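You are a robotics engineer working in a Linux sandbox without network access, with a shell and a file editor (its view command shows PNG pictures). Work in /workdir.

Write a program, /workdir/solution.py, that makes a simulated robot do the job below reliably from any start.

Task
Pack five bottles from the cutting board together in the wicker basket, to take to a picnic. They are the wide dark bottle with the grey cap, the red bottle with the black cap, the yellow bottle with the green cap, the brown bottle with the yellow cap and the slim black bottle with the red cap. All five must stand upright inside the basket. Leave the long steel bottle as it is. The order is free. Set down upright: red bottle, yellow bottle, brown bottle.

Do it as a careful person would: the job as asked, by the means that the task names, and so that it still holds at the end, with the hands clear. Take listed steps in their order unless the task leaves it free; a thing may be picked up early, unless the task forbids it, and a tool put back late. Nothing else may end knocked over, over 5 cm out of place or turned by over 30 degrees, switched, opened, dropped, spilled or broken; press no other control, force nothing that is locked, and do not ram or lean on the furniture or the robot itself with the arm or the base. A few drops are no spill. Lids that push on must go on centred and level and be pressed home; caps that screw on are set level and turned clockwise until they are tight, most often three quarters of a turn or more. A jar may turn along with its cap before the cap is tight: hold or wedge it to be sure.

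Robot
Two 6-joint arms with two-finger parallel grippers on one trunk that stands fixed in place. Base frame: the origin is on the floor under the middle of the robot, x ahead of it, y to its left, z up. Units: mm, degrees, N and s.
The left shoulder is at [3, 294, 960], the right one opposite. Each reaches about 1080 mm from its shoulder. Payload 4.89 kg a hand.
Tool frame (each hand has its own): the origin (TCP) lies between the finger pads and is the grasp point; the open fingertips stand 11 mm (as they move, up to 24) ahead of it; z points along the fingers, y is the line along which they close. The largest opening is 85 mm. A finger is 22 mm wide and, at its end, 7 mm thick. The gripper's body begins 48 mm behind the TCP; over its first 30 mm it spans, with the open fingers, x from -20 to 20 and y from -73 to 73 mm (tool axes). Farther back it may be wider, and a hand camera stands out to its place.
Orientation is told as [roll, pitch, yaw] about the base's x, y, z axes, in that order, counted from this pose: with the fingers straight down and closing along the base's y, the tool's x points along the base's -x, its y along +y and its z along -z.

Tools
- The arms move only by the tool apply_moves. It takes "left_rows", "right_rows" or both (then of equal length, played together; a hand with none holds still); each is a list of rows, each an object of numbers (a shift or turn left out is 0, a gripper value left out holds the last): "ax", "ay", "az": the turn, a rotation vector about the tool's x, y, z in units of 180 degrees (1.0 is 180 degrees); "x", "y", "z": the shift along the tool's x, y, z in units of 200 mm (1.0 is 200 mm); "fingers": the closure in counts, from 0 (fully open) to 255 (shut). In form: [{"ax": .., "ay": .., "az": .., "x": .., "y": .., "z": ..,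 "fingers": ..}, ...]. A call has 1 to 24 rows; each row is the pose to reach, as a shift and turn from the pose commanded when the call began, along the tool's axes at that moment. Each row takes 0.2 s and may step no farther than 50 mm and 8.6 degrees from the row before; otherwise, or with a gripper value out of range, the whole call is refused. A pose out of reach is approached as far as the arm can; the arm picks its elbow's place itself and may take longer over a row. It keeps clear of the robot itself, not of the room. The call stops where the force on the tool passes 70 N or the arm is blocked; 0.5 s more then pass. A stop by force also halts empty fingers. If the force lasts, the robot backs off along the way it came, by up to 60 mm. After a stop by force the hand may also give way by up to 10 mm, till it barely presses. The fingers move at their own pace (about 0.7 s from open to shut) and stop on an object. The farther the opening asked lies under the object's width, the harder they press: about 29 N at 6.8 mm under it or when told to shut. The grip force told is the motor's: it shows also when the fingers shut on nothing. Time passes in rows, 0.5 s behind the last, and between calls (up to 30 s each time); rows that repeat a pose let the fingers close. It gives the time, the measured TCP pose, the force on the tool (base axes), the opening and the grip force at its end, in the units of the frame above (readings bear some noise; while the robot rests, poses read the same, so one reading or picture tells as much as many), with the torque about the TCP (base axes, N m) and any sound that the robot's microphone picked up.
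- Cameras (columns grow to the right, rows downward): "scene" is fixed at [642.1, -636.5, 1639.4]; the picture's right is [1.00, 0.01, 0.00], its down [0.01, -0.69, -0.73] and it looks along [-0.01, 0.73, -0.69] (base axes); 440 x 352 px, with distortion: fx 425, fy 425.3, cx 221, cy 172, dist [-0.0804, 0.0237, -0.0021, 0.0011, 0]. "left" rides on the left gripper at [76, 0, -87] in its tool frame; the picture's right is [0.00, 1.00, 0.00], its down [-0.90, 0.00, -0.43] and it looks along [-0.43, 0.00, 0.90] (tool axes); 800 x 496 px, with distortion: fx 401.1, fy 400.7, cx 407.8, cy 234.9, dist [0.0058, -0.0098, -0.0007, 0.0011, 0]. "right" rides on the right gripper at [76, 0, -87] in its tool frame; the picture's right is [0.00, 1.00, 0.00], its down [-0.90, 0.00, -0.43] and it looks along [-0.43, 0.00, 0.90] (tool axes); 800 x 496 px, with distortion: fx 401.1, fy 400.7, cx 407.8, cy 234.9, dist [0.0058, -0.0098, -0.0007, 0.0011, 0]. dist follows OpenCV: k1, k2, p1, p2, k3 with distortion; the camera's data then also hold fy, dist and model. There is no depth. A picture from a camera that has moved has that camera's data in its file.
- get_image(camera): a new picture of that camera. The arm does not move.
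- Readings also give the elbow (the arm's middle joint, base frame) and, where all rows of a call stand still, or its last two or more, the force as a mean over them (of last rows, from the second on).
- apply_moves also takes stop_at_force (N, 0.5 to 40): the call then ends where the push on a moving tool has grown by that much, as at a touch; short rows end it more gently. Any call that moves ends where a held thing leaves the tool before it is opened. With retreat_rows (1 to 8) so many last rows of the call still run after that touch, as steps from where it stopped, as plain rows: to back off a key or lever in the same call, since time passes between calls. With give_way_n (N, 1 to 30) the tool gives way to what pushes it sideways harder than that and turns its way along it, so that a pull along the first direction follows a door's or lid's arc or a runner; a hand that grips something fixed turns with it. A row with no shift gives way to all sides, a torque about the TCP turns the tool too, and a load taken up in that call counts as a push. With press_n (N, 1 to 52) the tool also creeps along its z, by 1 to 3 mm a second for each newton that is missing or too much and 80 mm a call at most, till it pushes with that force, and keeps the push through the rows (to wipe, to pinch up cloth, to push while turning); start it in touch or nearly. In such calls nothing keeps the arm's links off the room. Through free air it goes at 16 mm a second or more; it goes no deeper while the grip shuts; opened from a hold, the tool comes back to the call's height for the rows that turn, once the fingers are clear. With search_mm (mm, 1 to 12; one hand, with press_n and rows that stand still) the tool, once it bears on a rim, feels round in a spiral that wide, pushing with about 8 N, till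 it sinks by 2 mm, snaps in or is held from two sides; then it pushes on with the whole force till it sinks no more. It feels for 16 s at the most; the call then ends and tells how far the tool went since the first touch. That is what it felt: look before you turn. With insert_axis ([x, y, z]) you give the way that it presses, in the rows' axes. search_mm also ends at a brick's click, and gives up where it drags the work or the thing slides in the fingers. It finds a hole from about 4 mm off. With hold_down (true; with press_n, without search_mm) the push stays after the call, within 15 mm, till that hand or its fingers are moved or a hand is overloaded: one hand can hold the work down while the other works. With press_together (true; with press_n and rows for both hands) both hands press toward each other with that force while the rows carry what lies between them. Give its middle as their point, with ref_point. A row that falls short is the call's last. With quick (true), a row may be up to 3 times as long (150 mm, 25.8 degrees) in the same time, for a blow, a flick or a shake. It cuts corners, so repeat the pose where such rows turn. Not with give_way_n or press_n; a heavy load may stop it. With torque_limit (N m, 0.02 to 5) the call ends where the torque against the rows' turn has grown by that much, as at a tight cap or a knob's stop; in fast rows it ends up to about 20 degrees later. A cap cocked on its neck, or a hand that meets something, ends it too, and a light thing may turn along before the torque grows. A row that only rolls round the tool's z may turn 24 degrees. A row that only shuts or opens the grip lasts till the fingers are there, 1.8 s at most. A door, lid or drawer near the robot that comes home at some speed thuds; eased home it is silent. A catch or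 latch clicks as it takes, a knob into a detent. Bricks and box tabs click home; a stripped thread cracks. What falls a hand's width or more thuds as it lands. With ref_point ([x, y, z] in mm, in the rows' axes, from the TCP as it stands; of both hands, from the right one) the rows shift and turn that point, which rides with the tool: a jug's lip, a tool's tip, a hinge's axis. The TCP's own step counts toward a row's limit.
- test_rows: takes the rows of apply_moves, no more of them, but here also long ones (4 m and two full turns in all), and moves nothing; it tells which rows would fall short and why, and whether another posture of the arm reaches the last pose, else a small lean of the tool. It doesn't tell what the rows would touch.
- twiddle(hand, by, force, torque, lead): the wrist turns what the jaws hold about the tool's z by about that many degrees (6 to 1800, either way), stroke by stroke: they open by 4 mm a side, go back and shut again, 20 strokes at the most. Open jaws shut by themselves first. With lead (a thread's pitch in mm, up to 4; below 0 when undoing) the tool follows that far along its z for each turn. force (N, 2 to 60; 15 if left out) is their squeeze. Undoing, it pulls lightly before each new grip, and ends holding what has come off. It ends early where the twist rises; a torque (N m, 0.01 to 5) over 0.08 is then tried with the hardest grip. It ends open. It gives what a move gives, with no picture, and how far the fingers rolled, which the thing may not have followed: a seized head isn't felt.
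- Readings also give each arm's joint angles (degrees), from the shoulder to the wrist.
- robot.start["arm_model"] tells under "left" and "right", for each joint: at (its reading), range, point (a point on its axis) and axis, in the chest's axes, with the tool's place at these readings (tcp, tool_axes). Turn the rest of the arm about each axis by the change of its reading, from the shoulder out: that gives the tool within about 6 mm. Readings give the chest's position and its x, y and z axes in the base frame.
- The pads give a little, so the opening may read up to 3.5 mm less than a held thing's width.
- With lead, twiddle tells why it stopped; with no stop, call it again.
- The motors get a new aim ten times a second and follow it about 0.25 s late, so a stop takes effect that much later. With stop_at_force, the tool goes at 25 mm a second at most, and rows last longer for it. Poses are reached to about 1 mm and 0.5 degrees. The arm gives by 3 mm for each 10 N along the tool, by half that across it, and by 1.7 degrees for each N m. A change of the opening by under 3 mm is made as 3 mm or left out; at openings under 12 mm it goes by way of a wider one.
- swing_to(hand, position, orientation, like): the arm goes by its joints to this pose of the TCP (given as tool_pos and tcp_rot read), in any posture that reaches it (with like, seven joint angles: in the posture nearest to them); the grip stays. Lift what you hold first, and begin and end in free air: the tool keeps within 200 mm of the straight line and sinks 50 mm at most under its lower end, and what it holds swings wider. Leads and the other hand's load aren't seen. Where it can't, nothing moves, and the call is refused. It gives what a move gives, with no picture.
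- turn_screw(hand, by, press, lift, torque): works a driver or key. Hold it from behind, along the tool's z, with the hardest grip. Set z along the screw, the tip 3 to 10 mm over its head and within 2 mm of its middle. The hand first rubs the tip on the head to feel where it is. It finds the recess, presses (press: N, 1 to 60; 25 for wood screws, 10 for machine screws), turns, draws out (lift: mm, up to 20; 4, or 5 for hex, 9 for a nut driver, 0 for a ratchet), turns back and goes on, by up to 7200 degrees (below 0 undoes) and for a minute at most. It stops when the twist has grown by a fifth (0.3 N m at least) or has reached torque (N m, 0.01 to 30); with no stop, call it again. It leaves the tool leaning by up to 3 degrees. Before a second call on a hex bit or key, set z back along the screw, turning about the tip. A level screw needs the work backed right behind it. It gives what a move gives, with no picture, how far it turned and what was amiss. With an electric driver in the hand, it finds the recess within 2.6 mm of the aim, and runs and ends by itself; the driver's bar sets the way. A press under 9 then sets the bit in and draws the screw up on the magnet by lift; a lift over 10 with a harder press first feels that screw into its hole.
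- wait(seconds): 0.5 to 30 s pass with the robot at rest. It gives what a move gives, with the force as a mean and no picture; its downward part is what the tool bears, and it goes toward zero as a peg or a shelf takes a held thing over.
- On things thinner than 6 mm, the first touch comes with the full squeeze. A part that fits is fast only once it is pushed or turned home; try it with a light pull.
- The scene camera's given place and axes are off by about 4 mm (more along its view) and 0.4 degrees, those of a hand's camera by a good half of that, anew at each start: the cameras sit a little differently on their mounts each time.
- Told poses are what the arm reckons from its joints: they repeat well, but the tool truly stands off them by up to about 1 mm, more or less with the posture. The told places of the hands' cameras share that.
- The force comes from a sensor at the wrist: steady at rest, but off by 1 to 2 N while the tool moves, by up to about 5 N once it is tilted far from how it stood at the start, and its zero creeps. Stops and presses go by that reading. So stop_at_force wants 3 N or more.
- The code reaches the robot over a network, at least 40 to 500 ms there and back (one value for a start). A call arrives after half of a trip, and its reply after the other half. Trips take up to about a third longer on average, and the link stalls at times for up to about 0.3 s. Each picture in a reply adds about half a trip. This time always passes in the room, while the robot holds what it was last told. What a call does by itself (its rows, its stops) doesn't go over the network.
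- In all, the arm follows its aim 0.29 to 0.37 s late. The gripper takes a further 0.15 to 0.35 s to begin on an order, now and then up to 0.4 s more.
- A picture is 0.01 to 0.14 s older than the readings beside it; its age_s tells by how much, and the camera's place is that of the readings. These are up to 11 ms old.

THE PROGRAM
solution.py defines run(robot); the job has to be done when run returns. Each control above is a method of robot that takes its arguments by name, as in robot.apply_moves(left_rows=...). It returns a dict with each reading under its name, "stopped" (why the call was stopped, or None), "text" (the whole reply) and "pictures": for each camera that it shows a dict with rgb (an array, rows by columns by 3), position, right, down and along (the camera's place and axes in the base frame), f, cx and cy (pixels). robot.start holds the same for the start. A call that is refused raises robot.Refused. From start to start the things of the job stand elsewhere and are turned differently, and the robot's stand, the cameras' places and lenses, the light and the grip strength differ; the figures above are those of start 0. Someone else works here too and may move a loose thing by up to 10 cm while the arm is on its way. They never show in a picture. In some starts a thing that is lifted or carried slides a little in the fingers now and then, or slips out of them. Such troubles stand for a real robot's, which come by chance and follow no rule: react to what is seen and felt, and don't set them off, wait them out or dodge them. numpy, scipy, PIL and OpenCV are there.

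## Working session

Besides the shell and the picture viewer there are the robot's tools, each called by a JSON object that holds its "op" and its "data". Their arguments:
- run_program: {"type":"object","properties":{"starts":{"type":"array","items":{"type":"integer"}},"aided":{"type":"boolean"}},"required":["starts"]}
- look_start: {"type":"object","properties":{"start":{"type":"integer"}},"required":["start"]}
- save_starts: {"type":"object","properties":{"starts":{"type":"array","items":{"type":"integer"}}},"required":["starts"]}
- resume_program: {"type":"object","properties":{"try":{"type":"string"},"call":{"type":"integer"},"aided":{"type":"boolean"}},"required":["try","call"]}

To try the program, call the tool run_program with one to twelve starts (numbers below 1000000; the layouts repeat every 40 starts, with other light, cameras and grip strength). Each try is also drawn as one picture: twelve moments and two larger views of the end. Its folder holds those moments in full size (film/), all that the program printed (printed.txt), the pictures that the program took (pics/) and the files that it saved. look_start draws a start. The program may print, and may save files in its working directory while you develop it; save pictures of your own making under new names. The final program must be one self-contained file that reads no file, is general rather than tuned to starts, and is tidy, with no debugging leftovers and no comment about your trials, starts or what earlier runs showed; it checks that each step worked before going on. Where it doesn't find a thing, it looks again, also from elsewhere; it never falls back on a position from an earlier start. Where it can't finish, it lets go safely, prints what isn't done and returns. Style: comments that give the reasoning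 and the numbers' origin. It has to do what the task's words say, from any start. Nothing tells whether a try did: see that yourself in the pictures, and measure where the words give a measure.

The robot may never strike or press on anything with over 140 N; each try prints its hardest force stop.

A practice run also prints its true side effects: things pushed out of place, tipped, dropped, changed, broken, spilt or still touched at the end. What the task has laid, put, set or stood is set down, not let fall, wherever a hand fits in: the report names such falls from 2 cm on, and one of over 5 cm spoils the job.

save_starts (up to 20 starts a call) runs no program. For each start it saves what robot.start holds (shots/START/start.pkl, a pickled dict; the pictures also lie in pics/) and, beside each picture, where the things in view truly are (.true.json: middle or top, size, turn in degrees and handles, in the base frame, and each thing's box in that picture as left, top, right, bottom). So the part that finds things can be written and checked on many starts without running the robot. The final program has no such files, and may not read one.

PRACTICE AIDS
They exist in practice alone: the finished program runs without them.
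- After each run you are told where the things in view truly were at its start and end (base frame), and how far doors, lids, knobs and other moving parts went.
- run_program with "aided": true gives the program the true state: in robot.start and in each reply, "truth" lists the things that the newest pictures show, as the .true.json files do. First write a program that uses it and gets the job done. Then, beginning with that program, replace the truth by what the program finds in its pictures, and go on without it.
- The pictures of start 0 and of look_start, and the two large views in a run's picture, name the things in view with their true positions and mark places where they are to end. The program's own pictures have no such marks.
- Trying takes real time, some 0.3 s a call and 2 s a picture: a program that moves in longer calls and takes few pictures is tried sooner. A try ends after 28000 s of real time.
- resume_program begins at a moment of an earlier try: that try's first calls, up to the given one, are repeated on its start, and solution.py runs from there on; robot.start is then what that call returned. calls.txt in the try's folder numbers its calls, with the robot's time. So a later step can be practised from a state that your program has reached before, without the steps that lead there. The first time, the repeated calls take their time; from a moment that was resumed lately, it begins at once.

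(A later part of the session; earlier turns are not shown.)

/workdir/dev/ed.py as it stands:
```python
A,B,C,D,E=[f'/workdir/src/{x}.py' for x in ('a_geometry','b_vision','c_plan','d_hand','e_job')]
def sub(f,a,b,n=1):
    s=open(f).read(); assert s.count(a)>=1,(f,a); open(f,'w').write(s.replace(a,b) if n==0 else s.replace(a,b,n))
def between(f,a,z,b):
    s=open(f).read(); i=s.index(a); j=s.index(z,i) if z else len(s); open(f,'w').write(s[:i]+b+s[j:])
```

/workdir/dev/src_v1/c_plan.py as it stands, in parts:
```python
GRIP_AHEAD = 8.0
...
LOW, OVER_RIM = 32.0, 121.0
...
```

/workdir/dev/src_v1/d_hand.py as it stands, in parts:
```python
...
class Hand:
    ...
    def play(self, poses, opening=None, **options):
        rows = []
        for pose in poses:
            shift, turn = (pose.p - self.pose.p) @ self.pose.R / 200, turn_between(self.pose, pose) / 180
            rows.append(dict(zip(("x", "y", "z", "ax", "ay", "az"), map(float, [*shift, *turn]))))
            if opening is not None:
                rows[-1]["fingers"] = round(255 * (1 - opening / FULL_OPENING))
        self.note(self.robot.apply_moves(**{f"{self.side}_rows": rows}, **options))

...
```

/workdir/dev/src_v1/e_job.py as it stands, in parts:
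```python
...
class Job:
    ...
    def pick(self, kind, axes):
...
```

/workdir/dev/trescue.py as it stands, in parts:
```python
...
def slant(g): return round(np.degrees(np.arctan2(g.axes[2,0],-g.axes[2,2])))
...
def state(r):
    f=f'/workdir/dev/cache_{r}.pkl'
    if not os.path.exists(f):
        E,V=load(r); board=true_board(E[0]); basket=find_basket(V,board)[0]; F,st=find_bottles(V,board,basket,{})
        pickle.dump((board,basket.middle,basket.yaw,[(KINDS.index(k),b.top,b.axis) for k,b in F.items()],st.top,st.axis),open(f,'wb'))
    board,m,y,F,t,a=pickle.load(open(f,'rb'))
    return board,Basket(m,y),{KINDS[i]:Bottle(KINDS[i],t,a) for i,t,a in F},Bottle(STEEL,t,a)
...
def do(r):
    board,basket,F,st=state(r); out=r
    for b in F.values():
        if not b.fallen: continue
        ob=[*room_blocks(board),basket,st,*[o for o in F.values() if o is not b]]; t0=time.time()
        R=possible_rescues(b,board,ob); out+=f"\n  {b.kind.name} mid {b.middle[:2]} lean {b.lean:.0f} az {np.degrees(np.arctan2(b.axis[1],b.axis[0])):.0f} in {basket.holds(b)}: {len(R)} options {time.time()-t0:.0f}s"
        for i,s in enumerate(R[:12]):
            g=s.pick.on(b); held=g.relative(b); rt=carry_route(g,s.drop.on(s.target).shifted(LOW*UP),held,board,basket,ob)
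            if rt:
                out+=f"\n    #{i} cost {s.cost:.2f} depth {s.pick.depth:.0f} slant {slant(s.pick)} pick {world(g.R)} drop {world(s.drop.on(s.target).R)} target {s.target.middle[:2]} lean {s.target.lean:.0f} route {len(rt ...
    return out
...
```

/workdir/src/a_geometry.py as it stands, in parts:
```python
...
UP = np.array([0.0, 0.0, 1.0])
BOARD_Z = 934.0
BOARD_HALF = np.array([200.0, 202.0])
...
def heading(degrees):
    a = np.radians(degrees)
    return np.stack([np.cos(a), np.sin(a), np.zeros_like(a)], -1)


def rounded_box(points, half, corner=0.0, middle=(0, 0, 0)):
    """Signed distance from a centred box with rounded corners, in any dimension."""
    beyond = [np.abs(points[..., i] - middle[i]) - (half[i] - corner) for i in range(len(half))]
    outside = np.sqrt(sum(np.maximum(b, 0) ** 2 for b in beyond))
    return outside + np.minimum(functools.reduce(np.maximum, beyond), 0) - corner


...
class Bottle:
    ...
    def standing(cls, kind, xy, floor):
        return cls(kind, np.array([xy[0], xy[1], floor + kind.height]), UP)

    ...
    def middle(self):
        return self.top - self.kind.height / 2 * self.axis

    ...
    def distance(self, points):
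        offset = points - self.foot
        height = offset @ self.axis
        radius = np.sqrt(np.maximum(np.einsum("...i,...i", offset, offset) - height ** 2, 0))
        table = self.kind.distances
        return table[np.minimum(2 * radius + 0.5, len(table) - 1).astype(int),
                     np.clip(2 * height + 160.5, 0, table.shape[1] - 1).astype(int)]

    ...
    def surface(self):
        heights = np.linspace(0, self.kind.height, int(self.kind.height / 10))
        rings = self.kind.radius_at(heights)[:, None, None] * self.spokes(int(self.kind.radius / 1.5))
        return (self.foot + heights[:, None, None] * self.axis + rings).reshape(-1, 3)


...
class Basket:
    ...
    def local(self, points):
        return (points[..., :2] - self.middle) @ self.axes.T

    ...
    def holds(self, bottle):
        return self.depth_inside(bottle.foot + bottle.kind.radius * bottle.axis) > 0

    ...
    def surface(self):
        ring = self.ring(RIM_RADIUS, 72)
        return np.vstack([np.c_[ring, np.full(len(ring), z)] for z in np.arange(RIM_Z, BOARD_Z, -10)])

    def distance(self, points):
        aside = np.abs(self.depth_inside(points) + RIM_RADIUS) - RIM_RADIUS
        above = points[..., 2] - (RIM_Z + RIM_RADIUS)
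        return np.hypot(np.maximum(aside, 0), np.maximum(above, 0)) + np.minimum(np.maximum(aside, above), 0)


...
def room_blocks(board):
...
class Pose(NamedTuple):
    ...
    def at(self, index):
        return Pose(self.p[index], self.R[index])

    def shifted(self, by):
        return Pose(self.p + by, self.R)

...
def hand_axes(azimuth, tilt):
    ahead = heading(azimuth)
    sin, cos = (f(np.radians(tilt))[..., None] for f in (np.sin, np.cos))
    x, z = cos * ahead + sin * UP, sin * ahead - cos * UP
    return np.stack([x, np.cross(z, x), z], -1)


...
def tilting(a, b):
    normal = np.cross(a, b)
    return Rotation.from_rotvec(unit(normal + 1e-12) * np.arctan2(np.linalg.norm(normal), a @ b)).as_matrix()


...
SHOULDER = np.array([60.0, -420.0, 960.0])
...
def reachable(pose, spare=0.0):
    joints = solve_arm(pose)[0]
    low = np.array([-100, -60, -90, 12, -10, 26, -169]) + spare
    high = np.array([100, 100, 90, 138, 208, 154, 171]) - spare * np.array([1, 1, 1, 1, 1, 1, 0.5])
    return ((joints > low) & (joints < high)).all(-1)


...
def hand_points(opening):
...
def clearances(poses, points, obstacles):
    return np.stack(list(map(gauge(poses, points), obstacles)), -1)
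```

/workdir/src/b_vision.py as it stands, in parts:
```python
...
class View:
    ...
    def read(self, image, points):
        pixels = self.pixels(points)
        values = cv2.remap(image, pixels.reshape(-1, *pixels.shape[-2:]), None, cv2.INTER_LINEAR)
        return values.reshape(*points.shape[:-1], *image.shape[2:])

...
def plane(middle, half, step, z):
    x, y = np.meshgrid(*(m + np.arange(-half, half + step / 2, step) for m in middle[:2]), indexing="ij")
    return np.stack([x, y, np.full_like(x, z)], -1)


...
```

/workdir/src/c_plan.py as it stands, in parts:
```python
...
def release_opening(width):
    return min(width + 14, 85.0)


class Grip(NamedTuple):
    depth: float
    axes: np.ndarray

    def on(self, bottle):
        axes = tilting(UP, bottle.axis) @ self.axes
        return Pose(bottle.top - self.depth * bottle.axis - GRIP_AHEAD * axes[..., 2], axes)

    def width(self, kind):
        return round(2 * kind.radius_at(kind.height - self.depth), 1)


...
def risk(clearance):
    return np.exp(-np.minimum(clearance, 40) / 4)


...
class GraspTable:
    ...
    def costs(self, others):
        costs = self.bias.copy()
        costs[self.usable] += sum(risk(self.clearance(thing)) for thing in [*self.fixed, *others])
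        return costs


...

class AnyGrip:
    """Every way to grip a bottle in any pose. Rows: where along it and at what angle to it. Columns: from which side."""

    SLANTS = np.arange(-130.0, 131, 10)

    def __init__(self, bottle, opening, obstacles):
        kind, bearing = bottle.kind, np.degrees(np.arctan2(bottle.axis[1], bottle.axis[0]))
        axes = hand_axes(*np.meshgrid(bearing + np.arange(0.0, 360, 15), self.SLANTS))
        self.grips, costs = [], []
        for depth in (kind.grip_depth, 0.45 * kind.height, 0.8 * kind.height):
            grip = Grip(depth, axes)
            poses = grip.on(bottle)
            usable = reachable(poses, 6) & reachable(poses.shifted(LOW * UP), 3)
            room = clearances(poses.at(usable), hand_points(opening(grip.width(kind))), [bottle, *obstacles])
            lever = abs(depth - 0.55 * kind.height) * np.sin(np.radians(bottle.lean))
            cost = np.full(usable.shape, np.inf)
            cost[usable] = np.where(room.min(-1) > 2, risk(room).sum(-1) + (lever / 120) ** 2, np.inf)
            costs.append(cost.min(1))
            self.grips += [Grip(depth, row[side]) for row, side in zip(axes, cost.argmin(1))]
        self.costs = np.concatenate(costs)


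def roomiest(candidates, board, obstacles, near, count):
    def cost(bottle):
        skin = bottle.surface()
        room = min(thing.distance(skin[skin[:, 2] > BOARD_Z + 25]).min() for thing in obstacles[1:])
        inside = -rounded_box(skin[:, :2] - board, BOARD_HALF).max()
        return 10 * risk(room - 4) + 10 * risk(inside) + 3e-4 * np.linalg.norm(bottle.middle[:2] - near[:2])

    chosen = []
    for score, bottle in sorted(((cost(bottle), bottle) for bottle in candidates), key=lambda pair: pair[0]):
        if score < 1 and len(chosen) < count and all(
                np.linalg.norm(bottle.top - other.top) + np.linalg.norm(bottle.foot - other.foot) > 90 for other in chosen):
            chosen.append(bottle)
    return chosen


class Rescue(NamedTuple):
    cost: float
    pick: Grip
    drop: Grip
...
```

```bash
cd /workdir && cat > dev/tr2.py <<'E'
import sys,time; sys.path.insert(0,'/workdir/dev')
from trescue import *
for r in ['010_start51','010_start55','010_start56','010_start57','010_start58','010_start59','010_start81','006_start17']:
    board,basket,F,st=state(r)
    b=[b for b in F.values() if b.fallen][0]; kind=b.kind
    print(r,kind.name,b.middle,'board',board,'basket',basket.middle,round(basket.yaw),[(o.kind.name[:3],o.top[:2],basket.holds(o)) for o in F.values() if o is not b])
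    for which in (0,1):
        ob=[*room_blocks(board),basket,st,*[o for o in F.values() if o is not b and (not which or basket.holds(o))]]
        P=AnyGrip(b,pick_opening,ob); ok=np.flatnonzero(np.isfinite(P.costs))
        spots=plane(board,170,20.0,BOARD_Z).reshape(-1,3); spots=spots[np.linalg.norm(spots-SHOULDER,axis=1)<950]
        S=roomiest([Bottle.standing(kind,s,BOARD_Z) for s in spots],board,ob,b.middle,8)
        L=roomiest([Bottle(kind,spot+kind.radius*UP+kind.height/2*axis,axis) for spot in spots[::2] for axis in heading(np.arange(150.0,300,20))],board,ob,b.middle,8)
        su=np.min([AnyGrip(t,release_opening,ob).costs for t in S],0)
        print('   picks',[(round(P.grips[i].depth),slant(P.grips[i]),round(float(P.costs[i]),1)) for i in ok[np.argsort(P.costs[ok])][:7]],len(S),len(L))
        print('     stand',[[int(s) for s in AnyGrip.SLANTS[np.isfinite(su.reshape(3,-1)[d])][[0,-1]]] if np.isfinite(su.reshape(3,-1)[d]).any() else None for d in range(3)])
E
export OMP_NUM_THREADS=1; python dev/tr2.py
```

```text
010_start51 yellow bottle [732. 152. 959.] board [810.  42.] basket [679. -40.] 90 [('sli', array([848., 109.]), np.False_), ('bro', array([657., 212.]), np.False_), ('red', array([822., 203.]), np.False_), ('wid', array([657., -74.]), np.True_)]
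   picks [(112, -90, 0.3), (112, -100, 0.3), (112, 80, 0.5), (112, -80, 0.6), (112, 90, 0.6), (63, 110, 0.8)] 8 8
     stand [[-70, 70], [-60, 60], None]
   picks [(63, 100, 0.1), (63, 90, 0.3), (112, -90, 0.3), (112, -100, 0.3), (63, -90, 0.4), (112, 80, 0.5), (63, 110, 0.5)] 8 8
     stand [[-80, 70], [-70, 70], None]
010_start55 brown bottle [783. 114. 958.] board [810.  -8.] basket [681. -87.] 90 [('wid', array([839.,  63.]), np.False_), ('sli', array([840., -67.]), np.False_), ('yel', array([643., 170.]), np.False_), ('red', array([644.,  63.]), np.False_)]
   picks [] 8 4
     stand [[-70, 70], [-60, 60], None]
   picks [(68, 100, 0.1), (120, 90, 0.2), (68, 110, 0.3), (68, -90, 0.4), (68, 90, 0.4), (120, -90, 0.5), (120, 80, 0.6)] 8 8
     stand [[-80, 70], [-70, 70], [70, 70]]
010_start56 yellow bottle [728. 104. 959.] board [810.  -8.] basket [677. -92.] 90 [('wid', array([ 652., -118.]), np.True_), ('sli', array([835.,  16.]), np.False_), ('bro', array([774., 135.]), np.False_), ('red', array([644.,  55.]), np.False_)]
   picks [] 6 5
     stand [[-80, 70], [-60, 60], None]
   picks [(63, 90, 0.1), (63, 100, 0.1), (63, -90, 0.1), (112, -90, 0.2), (112, -80, 0.2), (112, 80, 0.2), (112, 90, 0.2)] 8 8
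     stand [[-80, 70], [-70, 70], [70, 70]]
010_start57 red bottle [805. 123. 956.] board [860.  42.] basket [750. -86.] 86 [('sli', array([829., 222.]), np.False_), ('yel', array([ 777., -146.]), np.True_), ('wid', array([892., -76.]), np.False_), ('bro', array([687., 221.]), np.False_)]
   picks [(120, 90, 0.7), (120, -90, 0.7), (120, -100, 0.8)] 8 8
     stand [[-80, 70], [-70, 70], [70, 70]]
   picks [(68, 110, 0.3), (120, 90, 0.7), (120, -90, 0.7), (120, -100, 0.8)] 8 8
     stand [[-80, 70], [-70, 70], [70, 70]]
010_start58 red bottle [765.  58. 958.] board [810. -58.] basket [ 681. -140.] 90 [('wid', array([ 836., -204.]), np.False_), ('sli', array([832., -34.]), np.False_), ('yel', array([817.,  52.]), np.False_), ('bro', array([732.,  91.]), np.False_)]
   picks [(120, -110, 0.6), (120, 90, 0.6), (120, 100, 1.0), (120, -100, 1.1)] 8 2
     stand [[-80, 70], [-70, 70], None]
   picks [(68, 100, 0.1), (120, -90, 0.2), (120, 90, 0.2), (68, 110, 0.2), (120, -110, 0.3), (120, 80, 0.4), (120, -80, 0.4)] 8 8
     stand [[-80, 70], [-70, 70], None]
010_start59 yellow bottle [ 678. -155. 1000.] board [810.  -8.] basket [680. -89.] 90 [('sli', array([829.,  20.]), np.False_), ('red', array([642., -93.]), np.True_), ('wid', array([701., -67.]), np.True_), ('bro', array([646., -31.]), np.True_)]
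   picks [] 8 8
     stand [[-80, 70], [-70, 70], None]
   picks [] 8 8
     stand [[-70, 70], [-70, 70], None]
010_start81 brown bottle [717. -86. 964.] board [810.  -8.] basket [680. -86.] 90 [('wid', array([832.,  13.]), np.False_), ('sli', array([876., 124.]), np.False_), ('yel', array([644., 147.]), np.False_), ('red', array([712.,  98.]), np.False_)]
   picks [] 8 3
     stand [[-70, 90], [-60, 60], None]
   picks [] 8 8
     stand [[-70, 70], [-60, 60], None]
006_start17 slim black bottle [905. 166. 963.] board [860.  42.] basket [750. -86.] 86 [('yel', array([724., -26.]), np.True_), ('bro', array([715., -82.]), np.True_), ('red', array([ 708., -145.]), np.True_), ('wid', array([ 769., -123.]), np.True_)]
   picks [(144, -110, 0.7)] 8 8
     stand [[-90, 70], [-70, 70], None]
   picks [(144, -110, 0.7)] 8 8
     stand [[-90, 70], [-70, 70], None]
```

```bash
cd /workdir && cat > dev/tr3.py <<'E'
import sys,time; sys.path.insert(0,'/workdir/dev')
from trescue import *
for r in ['010_start51','010_start56','010_start57']:
    board,basket,F,st=state(r)
    b=[b for b in F.values() if b.fallen][0]; kind=b.kind
    print(r,kind.name,b.middle,'board',board,'basket',basket.middle)
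    for which in (1,):
        ob=[*room_blocks(board),basket,st,*[o for o in F.values() if o is not b and (not which or basket.holds(o))]]
        P=AnyGrip(b,pick_opening,ob); ok=np.flatnonzero(np.isfinite(P.costs))
        spots=plane(board,170,20.0,BOARD_Z).reshape(-1,3); spots=spots[np.linalg.norm(spots-SHOULDER,axis=1)<950]
        L=roomiest([Bottle(kind,spot+kind.radius*UP+kind.height/2*axis,axis) for spot in spots[::2] for axis in heading(np.arange(150.0,300,20))],board,ob,b.middle,14)
        for t in L:
            Q=AnyGrip(t,release_opening,ob); c=Q.costs.reshape(3,-1)
            print('  ',t.middle[:2],round(np.degrees(np.arctan2(t.axis[1],t.axis[0]))%360),[(int(s),round(float(x),1)) for s,x in zip(AnyGrip.SLANTS,c[1]) if np.isfinite(x)])
E
export OMP_NUM_THREADS=1; python dev/tr3.py
```

```text
010_start51 yellow bottle [732. 152. 959.] board [810.  42.] basket [679. -40.]
   [740. 152.] 150 [(-90, 0.7), (-80, 0.2), (-70, 0.2), (-60, 0.3), (-50, 0.5), (50, 0.5), (60, 0.3), (70, 0.2), (80, 0.2), (90, 0.7)]
   [740. 152.] 190 [(-80, 0.2), (-70, 0.3), (70, 0.3), (80, 0.2)]
   [780. 152.] 170 [(-90, 0.6), (-80, 0.8), (-70, 0.2), (-60, 0.3), (-50, 0.8), (50, 0.8), (60, 0.3), (70, 0.2), (80, 0.8), (90, 0.6)]
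   [780. 152.] 210 [(80, 0.4)]
   [800. 132.] 290 [(-100, 0.6), (-90, 0.5), (-80, 1.2), (80, 1.2), (90, 0.5), (100, 0.6)]
   [820. 132.] 150 [(-90, 0.5), (-80, 0.7), (-50, 0.7), (50, 0.7), (80, 0.7), (90, 0.5)]
   [820. 132.] 190 [(-80, 0.6), (-70, 0.2), (70, 0.2), (80, 1.1)]
   [820. 132.] 250 [(-80, 0.7), (-70, 0.3), (-60, 0.8)]
   [820.  92.] 270 [(-90, 0.6), (90, 0.6)]
   [720. 192.] 170 [(-100, 0.6), (-90, 0.5), (-80, 0.2), (-70, 0.2), (-60, 0.3), (-50, 0.5), (50, 0.5), (60, 0.3), (70, 0.2), (80, 0.2), (90, 0.5), (100, 0.6)]
   [820.  52.] 290 [(-60, 0.5), (-50, 0.6), (50, 0.6), (60, 0.5)]
   [840.  52.] 250 [(-90, 0.6), (-80, 0.3), (80, 0.3), (90, 0.9)]
   [820.  12.] 270 []
   [840.  92.] 230 [(-80, 0.7), (-70, 0.5)]
010_start56 yellow bottle [728. 104. 959.] board [810.  -8.] basket [677. -92.]
   [720. 102.] 150 [(-100, 0.2), (-90, 0.2), (-80, 0.2), (-70, 0.2), (-60, 0.3), (-50, 0.5), (50, 0.5), (60, 0.3), (70, 0.2), (80, 0.2), (90, 0.2), (100, 0.2)]
   [720. 102.] 190 [(-90, 0.2), (-80, 0.2), (-70, 0.3), (70, 0.3), (80, 0.2), (90, 0.2), (100, 1.0)]
   [760. 102.] 170 [(-100, 0.8), (-90, 0.2), (-80, 0.2), (-70, 0.2), (-60, 0.3), (-50, 0.8), (50, 0.8), (60, 0.3), (70, 0.2), (80, 0.2), (90, 0.2), (100, 0.8)]
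   [760. 102.] 210 [(80, 0.4), (90, 0.2)]
   [780.  62.] 150 [(-90, 0.8), (-80, 0.8), (-70, 0.8), (-60, 0.6), (-50, 0.7), (50, 0.7), (60, 0.6), (70, 0.8), (80, 0.8), (90, 0.8)]
   [800. 102.] 190 [(-80, 0.2), (-70, 0.2), (70, 0.2), (80, 0.2), (90, 0.5)]
   [780.  62.] 290 [(-100, 0.7), (-90, 0.3), (90, 0.3), (100, 0.7)]
   [820. 102.] 150 [(-90, 0.5), (-80, 0.6), (-60, 0.3), (-50, 0.5), (50, 0.5), (60, 0.3), (80, 0.6), (90, 0.5)]
   [840.  82.] 230 [(-80, 0.6), (-70, 0.2)]
   [840.  82.] 270 [(-90, 0.5), (-80, 0.6), (-60, 0.3), (-50, 0.5), (50, 0.5), (60, 0.3), (80, 0.6), (90, 0.5)]
   [820.  22.] 270 [(-100, 0.9), (100, 0.9)]
   [820. -18.] 290 [(-70, 0.5), (-60, 0.4), (-50, 0.6), (50, 0.6), (60, 0.4), (70, 0.5)]
   [820. -58.] 270 []
   [780. 102.] 270 [(-100, 0.6), (-90, 0.5), (-80, 0.2), (-70, 0.3), (-60, 0.5), (100, 0.7)]
010_start57 red bottle [805. 123. 956.] board [860.  42.] basket [750. -86.]
   [810. 132.] 150 [(-60, 0.4), (60, 0.4)]
   [810. 132.] 190 [(-70, 0.3), (-60, 0.4), (60, 0.4), (70, 0.3)]
   [810. 132.] 230 [(-70, 0.3), (-60, 0.5)]
   [810. 132.] 270 [(-70, 0.4)]
   [770. 112.] 210 [(70, 0.4), (80, 0.3)]
   [770. 112.] 170 [(-80, 0.3), (-70, 0.3), (-60, 0.4), (60, 0.4), (70, 0.3), (80, 0.3)]
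   [790. 172.] 170 [(-60, 0.4), (60, 0.4)]
   [830.  72.] 170 []
   [870.  72.] 290 []
   [870.  72.] 150 []
   [870.  72.] 190 [(70, 0.8)]
   [890.  12.] 290 []
   [890. -28.] 270 []
   [750. 152.] 230 [(-80, 0.3), (-70, 0.3), (-60, 0.4), (60, 0.5), (70, 0.4), (80, 0.3)]
```

```bash
cd /workdir && for r in runs/00[5-9]*; do grep -H -B3 "left the tool" $r/dev.log 2>/dev/null | grep -o "^runs/[0-9a-z_]*\|\[[0-9]*\] apply_moves t=[0-9.]* p=[^]]*\]\| w=[0-9.]*" | tr '\n' ' ' | sed 's/runs\///g; s/apply_moves//g' | awk '{l=$0; gsub($1,"",l); print $1 l}' ; done | cut -c1-420
```

```text
006_start14  [32]  t=86.4 p=[836.4, -87.3, 1241.0]  w=58.3   [33]  t=90.7 p=[722.2, -71.4, 1254.6]  w=0.0 
006_start16  [65]  t=166.6 p=[643.7, 120.2, 1070.6]  w=31.2   [66]  t=169.5 p=[644.1, 119.9, 1157.6]  w=0.0   [76]  t=194.1 p=[649.5, 125.4, 1247.2]  w=31.2   [77]  t=195.9 p=[649.5, 69.7, 1256.1]  w=0.0 
006_start17 [47]  t=126.2 p=[823.6, 212.9, 1109.2]  w=55.2  [48]  t=127.8 p=[823.5, 212.9, 1109.2]  w=31.2   [49]  t=130.1 p=[823.5, 212.9, 1167.1]  w=0.0  [57]  t=148.5 p=[887.4, -79.9, 1080.2]  w=84.8  [58]  t=150.7 p=[887.5, -80.1, 1080.4]  w=57.9   [59]  t=153.4 p=[887.4, -80.5, 1167.8]  w=29.6   [105]  t=273.1 p=[823.1, 216.0, 1209.2]  w=30.7   [106]  t=276.0 p=[803.2, 103.1, 1241.3]  w=0.0 
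006_start18 [65]  t=167.4 p=[812.1, 50.2, 1071.2]  w=55.2  [66]  t=169.6 p=[812.0, 50.2, 1071.4]  w=31.3   [67]  t=172.4 p=[811.5, 50.9, 1141.3]  w=0.0 
006_start5 [12]  t=31.0 p=[659.6, 203.1, 1072.3]  w=55.1  [13]  t=32.6 p=[659.5, 203.5, 1072.0]  w=31.3   [14]  t=34.8 p=[658.9, 202.4, 1125.2]  w=0.0 
009_start44  [51]  t=120.5 p=[669.4, 130.7, 1081.9]  w=31.2   [52]  t=122.7 p=[670.0, 131.0, 1113.6]  w=0.0 
009_start45 [31]  t=78.7 p=[671.8, 118.5, 1081.6]  w=31.2    [32]  t=80.8 p=[671.7, 118.2, 1113.5]  w=0.0 
009_start49 [30]  t=82.2 p=[846.0, -106.8, 1082.0]  w=85.1  [31]  t=84.7 p=[846.1, -107.0, 1082.3]  w=58.3   [32]  t=86.7 p=[845.0, -105.7, 1114.2]  w=13.1 
```

```bash
cd /workdir && python - <<'X'
import sys; sys.path.insert(0,'dev')
from ed import *
sub(C,"""    axes: np.ndarray

    def on(self, bottle):
        axes = tilting(UP, bottle.axis) @ self.axes
        return Pose(bottle.top - self.depth * bottle.axis - GRIP_AHEAD * axes[..., 2], axes)
""","""    axes: np.ndarray
    ahead: float = GRIP_AHEAD

    def on(self, bottle):
        axes = tilting(UP, bottle.axis) @ self.axes
        return Pose(bottle.top - self.depth * bottle.axis - self.ahead * axes[..., 2], axes)
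""")
between(C,"class AnyGrip:",None,'''class AnyGrip:
    """Every way to grip a bottle in any pose, each with the cost of the best side to come from."""

    SLANTS = np.arange(-120.0, 121, 10)

    def __init__(self, bottle, obstacles):
        kind, bearing = bottle.kind, np.degrees(np.arctan2(bottle.axis[1], bottle.axis[0]))
        axes = hand_axes(*np.meshgrid(bearing + np.arange(0.0, 360, 15), self.SLANTS))
        self.grips, costs = [], []
        for depth, ahead in itertools.product((kind.grip_depth, 0.45 * kind.height, 0.75 * kind.height), (GRIP_AHEAD, 16)):
            grip = Grip(depth, axes, ahead)
            poses = grip.on(bottle)
            usable = reachable(poses, 3) & reachable(poses.shifted(LOW * UP))
            room = clearances(poses.at(usable), hand_points(release_opening(grip.width(kind))), [bottle, *obstacles])
            lever = abs(depth - 0.55 * kind.height) * np.sin(np.radians(bottle.lean))
            cost = np.full(usable.shape, np.inf)
            cost[usable] = np.where(room.min(-1) > 2, risk(room).sum(-1) + (lever / 120) ** 2 + ahead / 80, np.inf)
            costs.append(cost.min(1))
            self.grips += [Grip(depth, row[side], ahead) for row, side in zip(axes, cost.argmin(1))]
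        self.costs = np.concatenate(costs)


def best_spots(kind, axis, board, obstacles, count):
    def cost(bottle):
        skin = bottle.surface()
        room = min(thing.distance(skin[skin[:, 2] > BOARD_Z + 20]).min() for thing in obstacles)
        inside = -rounded_box(skin[:, :2] - board, BOARD_HALF).max()
        return 10 * risk(room - 2) + 10 * risk(inside) + 1e-3 * np.linalg.norm(bottle.middle - SHOULDER)

    rest = Bottle(kind, kind.height / 2 * axis, axis)
    spots = plane(board, 170, 20.0, BOARD_Z - rest.lowest).reshape(-1, 3)
    chosen = []
    for score, spot in sorted((cost(Bottle(kind, spot + rest.top, axis)), tuple(spot)) for spot in spots):
        if score < 2 and all(np.linalg.norm(spot - other.middle) > 45 for other in chosen):
            chosen.append(Bottle(kind, spot + rest.top, axis))
    return chosen[:count]


class Rescue(NamedTuple):
    cost: float
    pick: Grip
    drop: Grip
    target: Bottle


def possible_rescues(bottle, board, obstacles):
    kind, picks = bottle.kind, AnyGrip(bottle, obstacles)
    if np.isinf(picks.costs).all():
        return []
    standing = best_spots(kind, UP, board, obstacles, 8)
    lying = [spot for axis in heading(np.arange(0.0, 360, 30)) for spot in best_spots(kind, axis, board, obstacles, 3)]
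    drops = {target: AnyGrip(target, obstacles) for target in [*standing, *lying]}
    after = dict.fromkeys(lying, np.inf)
    after.update({target: GraspTable(target, pick_opening, LOW, obstacles).costs([]).min() for target in standing})
    for _ in range(2):
        to_finish = np.min([np.inf + picks.costs, *(drops[target].costs + after[target] for target in drops)], 0)
        after.update({target: 0.5 + (drops[target].costs + to_finish).min() for target in lying})
    rescues = []
    for target, table in drops.items():
        totals = picks.costs + table.costs + after[target] + 3e-4 * np.linalg.norm(target.middle - bottle.middle)
        rescues += [Rescue(totals[row], picks.grips[row], table.grips[row], target) for row in np.flatnonzero(totals < 20)]
    return sorted(rescues, key=lambda rescue: rescue.cost)
''')
X
python - <<'E'
s=open('/workdir/dev/trescue.py').read()
s=s.replace("""    for b in F.values():
        if not b.fallen: continue
        ob=[*room_blocks(board),basket,st,*[o for o in F.values() if o is not b]]; t0=time.time()""","""    for b,which in itertools.product(F.values(),(0,1)):
        if not b.fallen or which and basket.holds(b): continue
        ob=[*room_blocks(board),basket,st,*[o for o in F.values() if o is not b and (not which or basket.holds(o))]]; t0=time.time()""")
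s=s.replace("depth {s.pick.depth:.0f}","depth {s.pick.depth:.0f}/{s.pick.ahead:.0f}").replace("lean {s.target.lean:.0f}","axis {s.target.axis*100}")
open('/workdir/dev/trescue.py','w').write(s)
E
export OMP_NUM_THREADS=1; time python dev/trescue.py
```

```text
010_start51
  yellow bottle mid [732. 152.] lean 90 az 66 in False: 124 options 8s
    #1 cost 2.68 depth 105/16 slant 90 pick tilt 15 toward -24 drop tilt 15 toward -30 target [840. -48.] axis [-50. -87.   0.] route 7 8021 11s
  yellow bottle mid [732. 152.] lean 90 az 66 in False: 272 options 7s
    #0 cost 2.00 depth 63/16 slant 90 pick tilt 15 toward -24 drop tilt 15 toward 90 target [720. 172.] axis [-100.    0.    0.] route 2 402 7s
010_start53
  yellow bottle mid [788. -72.] lean 31 az -176 in False: 189 options 9s
    #0 cost 0.81 depth 10/8 slant 40 pick tilt 9 toward -176 drop tilt 40 toward 30 target [820. -88.] axis [  0.   0. 100.] route 2 523 10s
  yellow bottle mid [788. -72.] lean 31 az -176 in False: 247 options 7s
    #0 cost 0.81 depth 10/8 slant 40 pick tilt 9 toward -176 drop tilt 40 toward 30 target [820. -88.] axis [  0.   0. 100.] route 2 523 8s
010_start55
  brown bottle mid [783. 114.] lean 90 az 66 in False: 0 options 6s
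  brown bottle mid [783. 114.] lean 90 az 66 in False: 337 options 6s
    #0 cost 1.87 depth 68/8 slant 100 pick tilt 10 toward 66 drop tilt 10 toward 120 target [760.  82.] axis [-50.  87.   0.] route 2 305 6s
010_start56
  yellow bottle mid [728. 104.] lean 95 az 89 in False: 0 options 0s
  yellow bottle mid [728. 104.] lean 95 az 89 in False: 617 options 6s
    #0 cost 1.16 depth 105/16 slant 70 pick tilt 29 toward -61 drop tilt 70 toward -15 target [680. 122.] axis [  0.   0. 100.] route 6 3892 7s
010_start57
  red bottle mid [805. 123.] lean 91 az 86 in False: 56 options 7s
    #0 cost 2.62 depth 112/16 slant 90 pick tilt 15 toward -8 drop tilt 15 toward 0 target [770. 112.] axis [  -0. -100.    0.] route 3 669 8s
  red bottle mid [805. 123.] lean 91 az 86 in False: 164 options 6s
    #0 cost 2.32 depth 112/16 slant 90 pick tilt 15 toward -8 drop tilt 15 toward 60 target [770. 152.] axis [-87.  50.   0.] route 2 325 6s
010_start58
  red bottle mid [765.  58.] lean 96 az 63 in False: 3 options 6s
    #0 cost 2.99 depth 112/16 slant -100 pick tilt 4 toward 63 drop tilt 10 toward 90 target [660.  52.] axis [  0. 100.   0.] route 6 6070 7s
  red bottle mid [765.  58.] lean 96 az 63 in False: 437 options 6s
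    #0 cost 2.00 depth 68/8 slant 100 pick tilt 4 toward 63 drop tilt 10 toward -180 target [720.  72.] axis [-100.    0.    0.] route 2 444 6s
010_start59
  yellow bottle mid [ 678. -155.] lean 55 az -173 in True: 0 options 0s
010_start80
  red bottle mid [ 633. -115.] lean 17 az 91 in True: 164 options 10s
  slim black bottle mid [ 675. -160.] lean 41 az 161 in True: 516 options 10s
    #0 cost 0.82 depth 10/8 slant -10 pick tilt 37 toward -4 drop tilt 10 toward 90 target [ 820. -188.] axis [  0.   0. 100.] route 4 9813 10s
010_start81
  brown bottle mid [717. -86.] lean 90 az -85 in True: 0 options 0s
006_start16
  yellow bottle mid [716. 150.] lean 90 az 39 in False: 228 options 9s
    #0 cost 1.81 depth 63/8 slant -100 pick tilt 10 toward 39 drop tilt 10 toward 120 target [760.  82.] axis [-50.  87.   0.] route 2 588 9s
  yellow bottle mid [716. 150.] lean 90 az 39 in False: 228 options 9s
    #0 cost 1.81 depth 63/8 slant -100 pick tilt 10 toward 39 drop tilt 10 toward 120 target [760.  82.] axis [-50.  87.   0.] route 2 588 9s
006_start14
  wide dark bottle mid [ 675. -132.] lean 45 az -144 in True: 334 options 8s
    #0 cost 0.79 depth 6/8 slant 40 pick tilt 5 toward 36 drop tilt 40 toward 30 target [ 820. -138.] axis [  0.   0. 100.] route 5 5444 9s
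  red bottle mid [840. 174.] lean 90 az 59 in False: 29 options 9s
    #0 cost 2.72 depth 112/16 slant -100 pick tilt 18 toward 3 drop tilt 18 toward 94 target [780. 102.] axis [-87.  50.   0.] route 2 979 9s
  red bottle mid [840. 174.] lean 90 az 59 in False: 29 options 8s
    #0 cost 2.72 depth 112/16 slant -100 pick tilt 18 toward 3 drop tilt 18 toward 94 target [780. 102.] axis [-87.  50.   0.] route 2 979 9s
006_start17
  slim black bottle mid [905. 166.] lean 89 az 23 in False: 0 options 0s
  slim black bottle mid [905. 166.] lean 89 az 23 in False: 0 options 0s
real	1m27.389s
user	2m29.632s
sys	0m1.502s
```

```bash
cd /workdir && cat > dev/tr4.py <<'E'
import sys,time; sys.path.insert(0,'/workdir/dev')
from trescue import *
np.set_printoptions(precision=1)
for r in ['010_start59','010_start81','006_start17']:
    board,basket,F,st=state(r)
    b=[b for b in F.values() if b.fallen][0]; kind=b.kind; print(r,b.top,basket.local(b.top),basket.local(b.foot))
    for which in (0,1):
        ob=[*room_blocks(board),basket,st,*[o for o in F.values() if o is not b and not which]]
        bearing=np.degrees(np.arctan2(b.axis[1],b.axis[0])); sp,sl=np.meshgrid(bearing+np.arange(0.0,360,15),np.arange(-130.,131,10)); axes=hand_axes(sp,sl)
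        for depth in (6,10,18,0.45*kind.height,0.75*kind.height,0.9*kind.height):
            g=Grip(depth,axes,16); P=g.on(b); u=reachable(P,3)
            if not u.any(): print('  none',depth); continue
            c=clearances(P.at(u),hand_points(g.width(kind)+14),[b,*ob]); i=c.min(-1).argmax()
            print('  ',which,round(depth),'best',c[i].min().round(1),'by',c[i].argmin(),'slant',sl[u][i],'spin',(sp[u][i]-bearing).round())
E
export OMP_NUM_THREADS=1; python dev/tr4.py; ls runs/010_start59/pics | tail -3
```

```text
010_start59 [ 621.4 -161.9 1039.9] [-73.4  58.7] [-58.5 -54.9]
   0 6 best -3.7 by 6 slant 70.0 spin 345.0
   0 10 best -3.9 by 6 slant 40.0 spin 0.0
   0 18 best -4.1 by 6 slant -10.0 spin 120.0
   0 63 best -3.2 by 6 slant 80.0 spin 315.0
   0 105 best -5.0 by 6 slant -50.0 spin 135.0
   0 126 best -5.0 by 6 slant 90.0 spin 315.0
   1 6 best -3.3 by 6 slant 100.0 spin 15.0
   1 10 best -3.4 by 6 slant 80.0 spin 15.0
   1 18 best -2.6 by 6 slant 70.0 spin 30.0
   1 63 best 3.7 by 6 slant 80.0 spin 60.0
   1 105 best 4.5 by 0 slant 60.0 spin 60.0
   1 126 best -4.9 by 6 slant -50.0 spin 240.0
010_start81 [ 724.  -160.6  964.4] [-74.6 -44. ] [ 74.7 -29.9]
   0 6 best -4.9 by 6 slant -110.0 spin 225.0
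   0 10 best -4.9 by 6 slant -120.0 spin 225.0
   0 18 best -4.4 by 6 slant -80.0 spin 150.0
   0 68 best -4.5 by 6 slant 70.0 spin 45.0
   0 112 best -4.6 by 6 slant -100.0 spin 225.0
   0 135 best -4.4 by 6 slant -60.0 spin 210.0
   1 6 best -4.9 by 6 slant -110.0 spin 225.0
   1 10 best -4.9 by 6 slant -120.0 spin 225.0
   1 18 best -4.4 by 6 slant -80.0 spin 150.0
   1 68 best -4.5 by 6 slant 70.0 spin 45.0
   1 112 best -4.6 by 6 slant -100.0 spin 225.0
   1 135 best -4.4 by 6 slant -60.0 spin 210.0
006_start17 [987.5 201.6 964.3] [ 302.9 -218. ] [220.7 -57.9]
  none 6
  none 10
  none 18
   0 81 best -33.7 by 8 slant -130.0 spin 165.0
   0 135 best 7.0 by 0 slant -110.0 spin 195.0
   0 162 best 7.0 by 0 slant -110.0 spin 165.0
  none 6
  none 10
  none 18
   1 81 best 2.5 by 1 slant -120.0 spin 210.0
   1 135 best 7.0 by 0 slant -110.0 spin 195.0
   1 162 best 7.0 by 0 slant -120.0 spin 165.0
113_right.png
116_right.json
116_right.png
```

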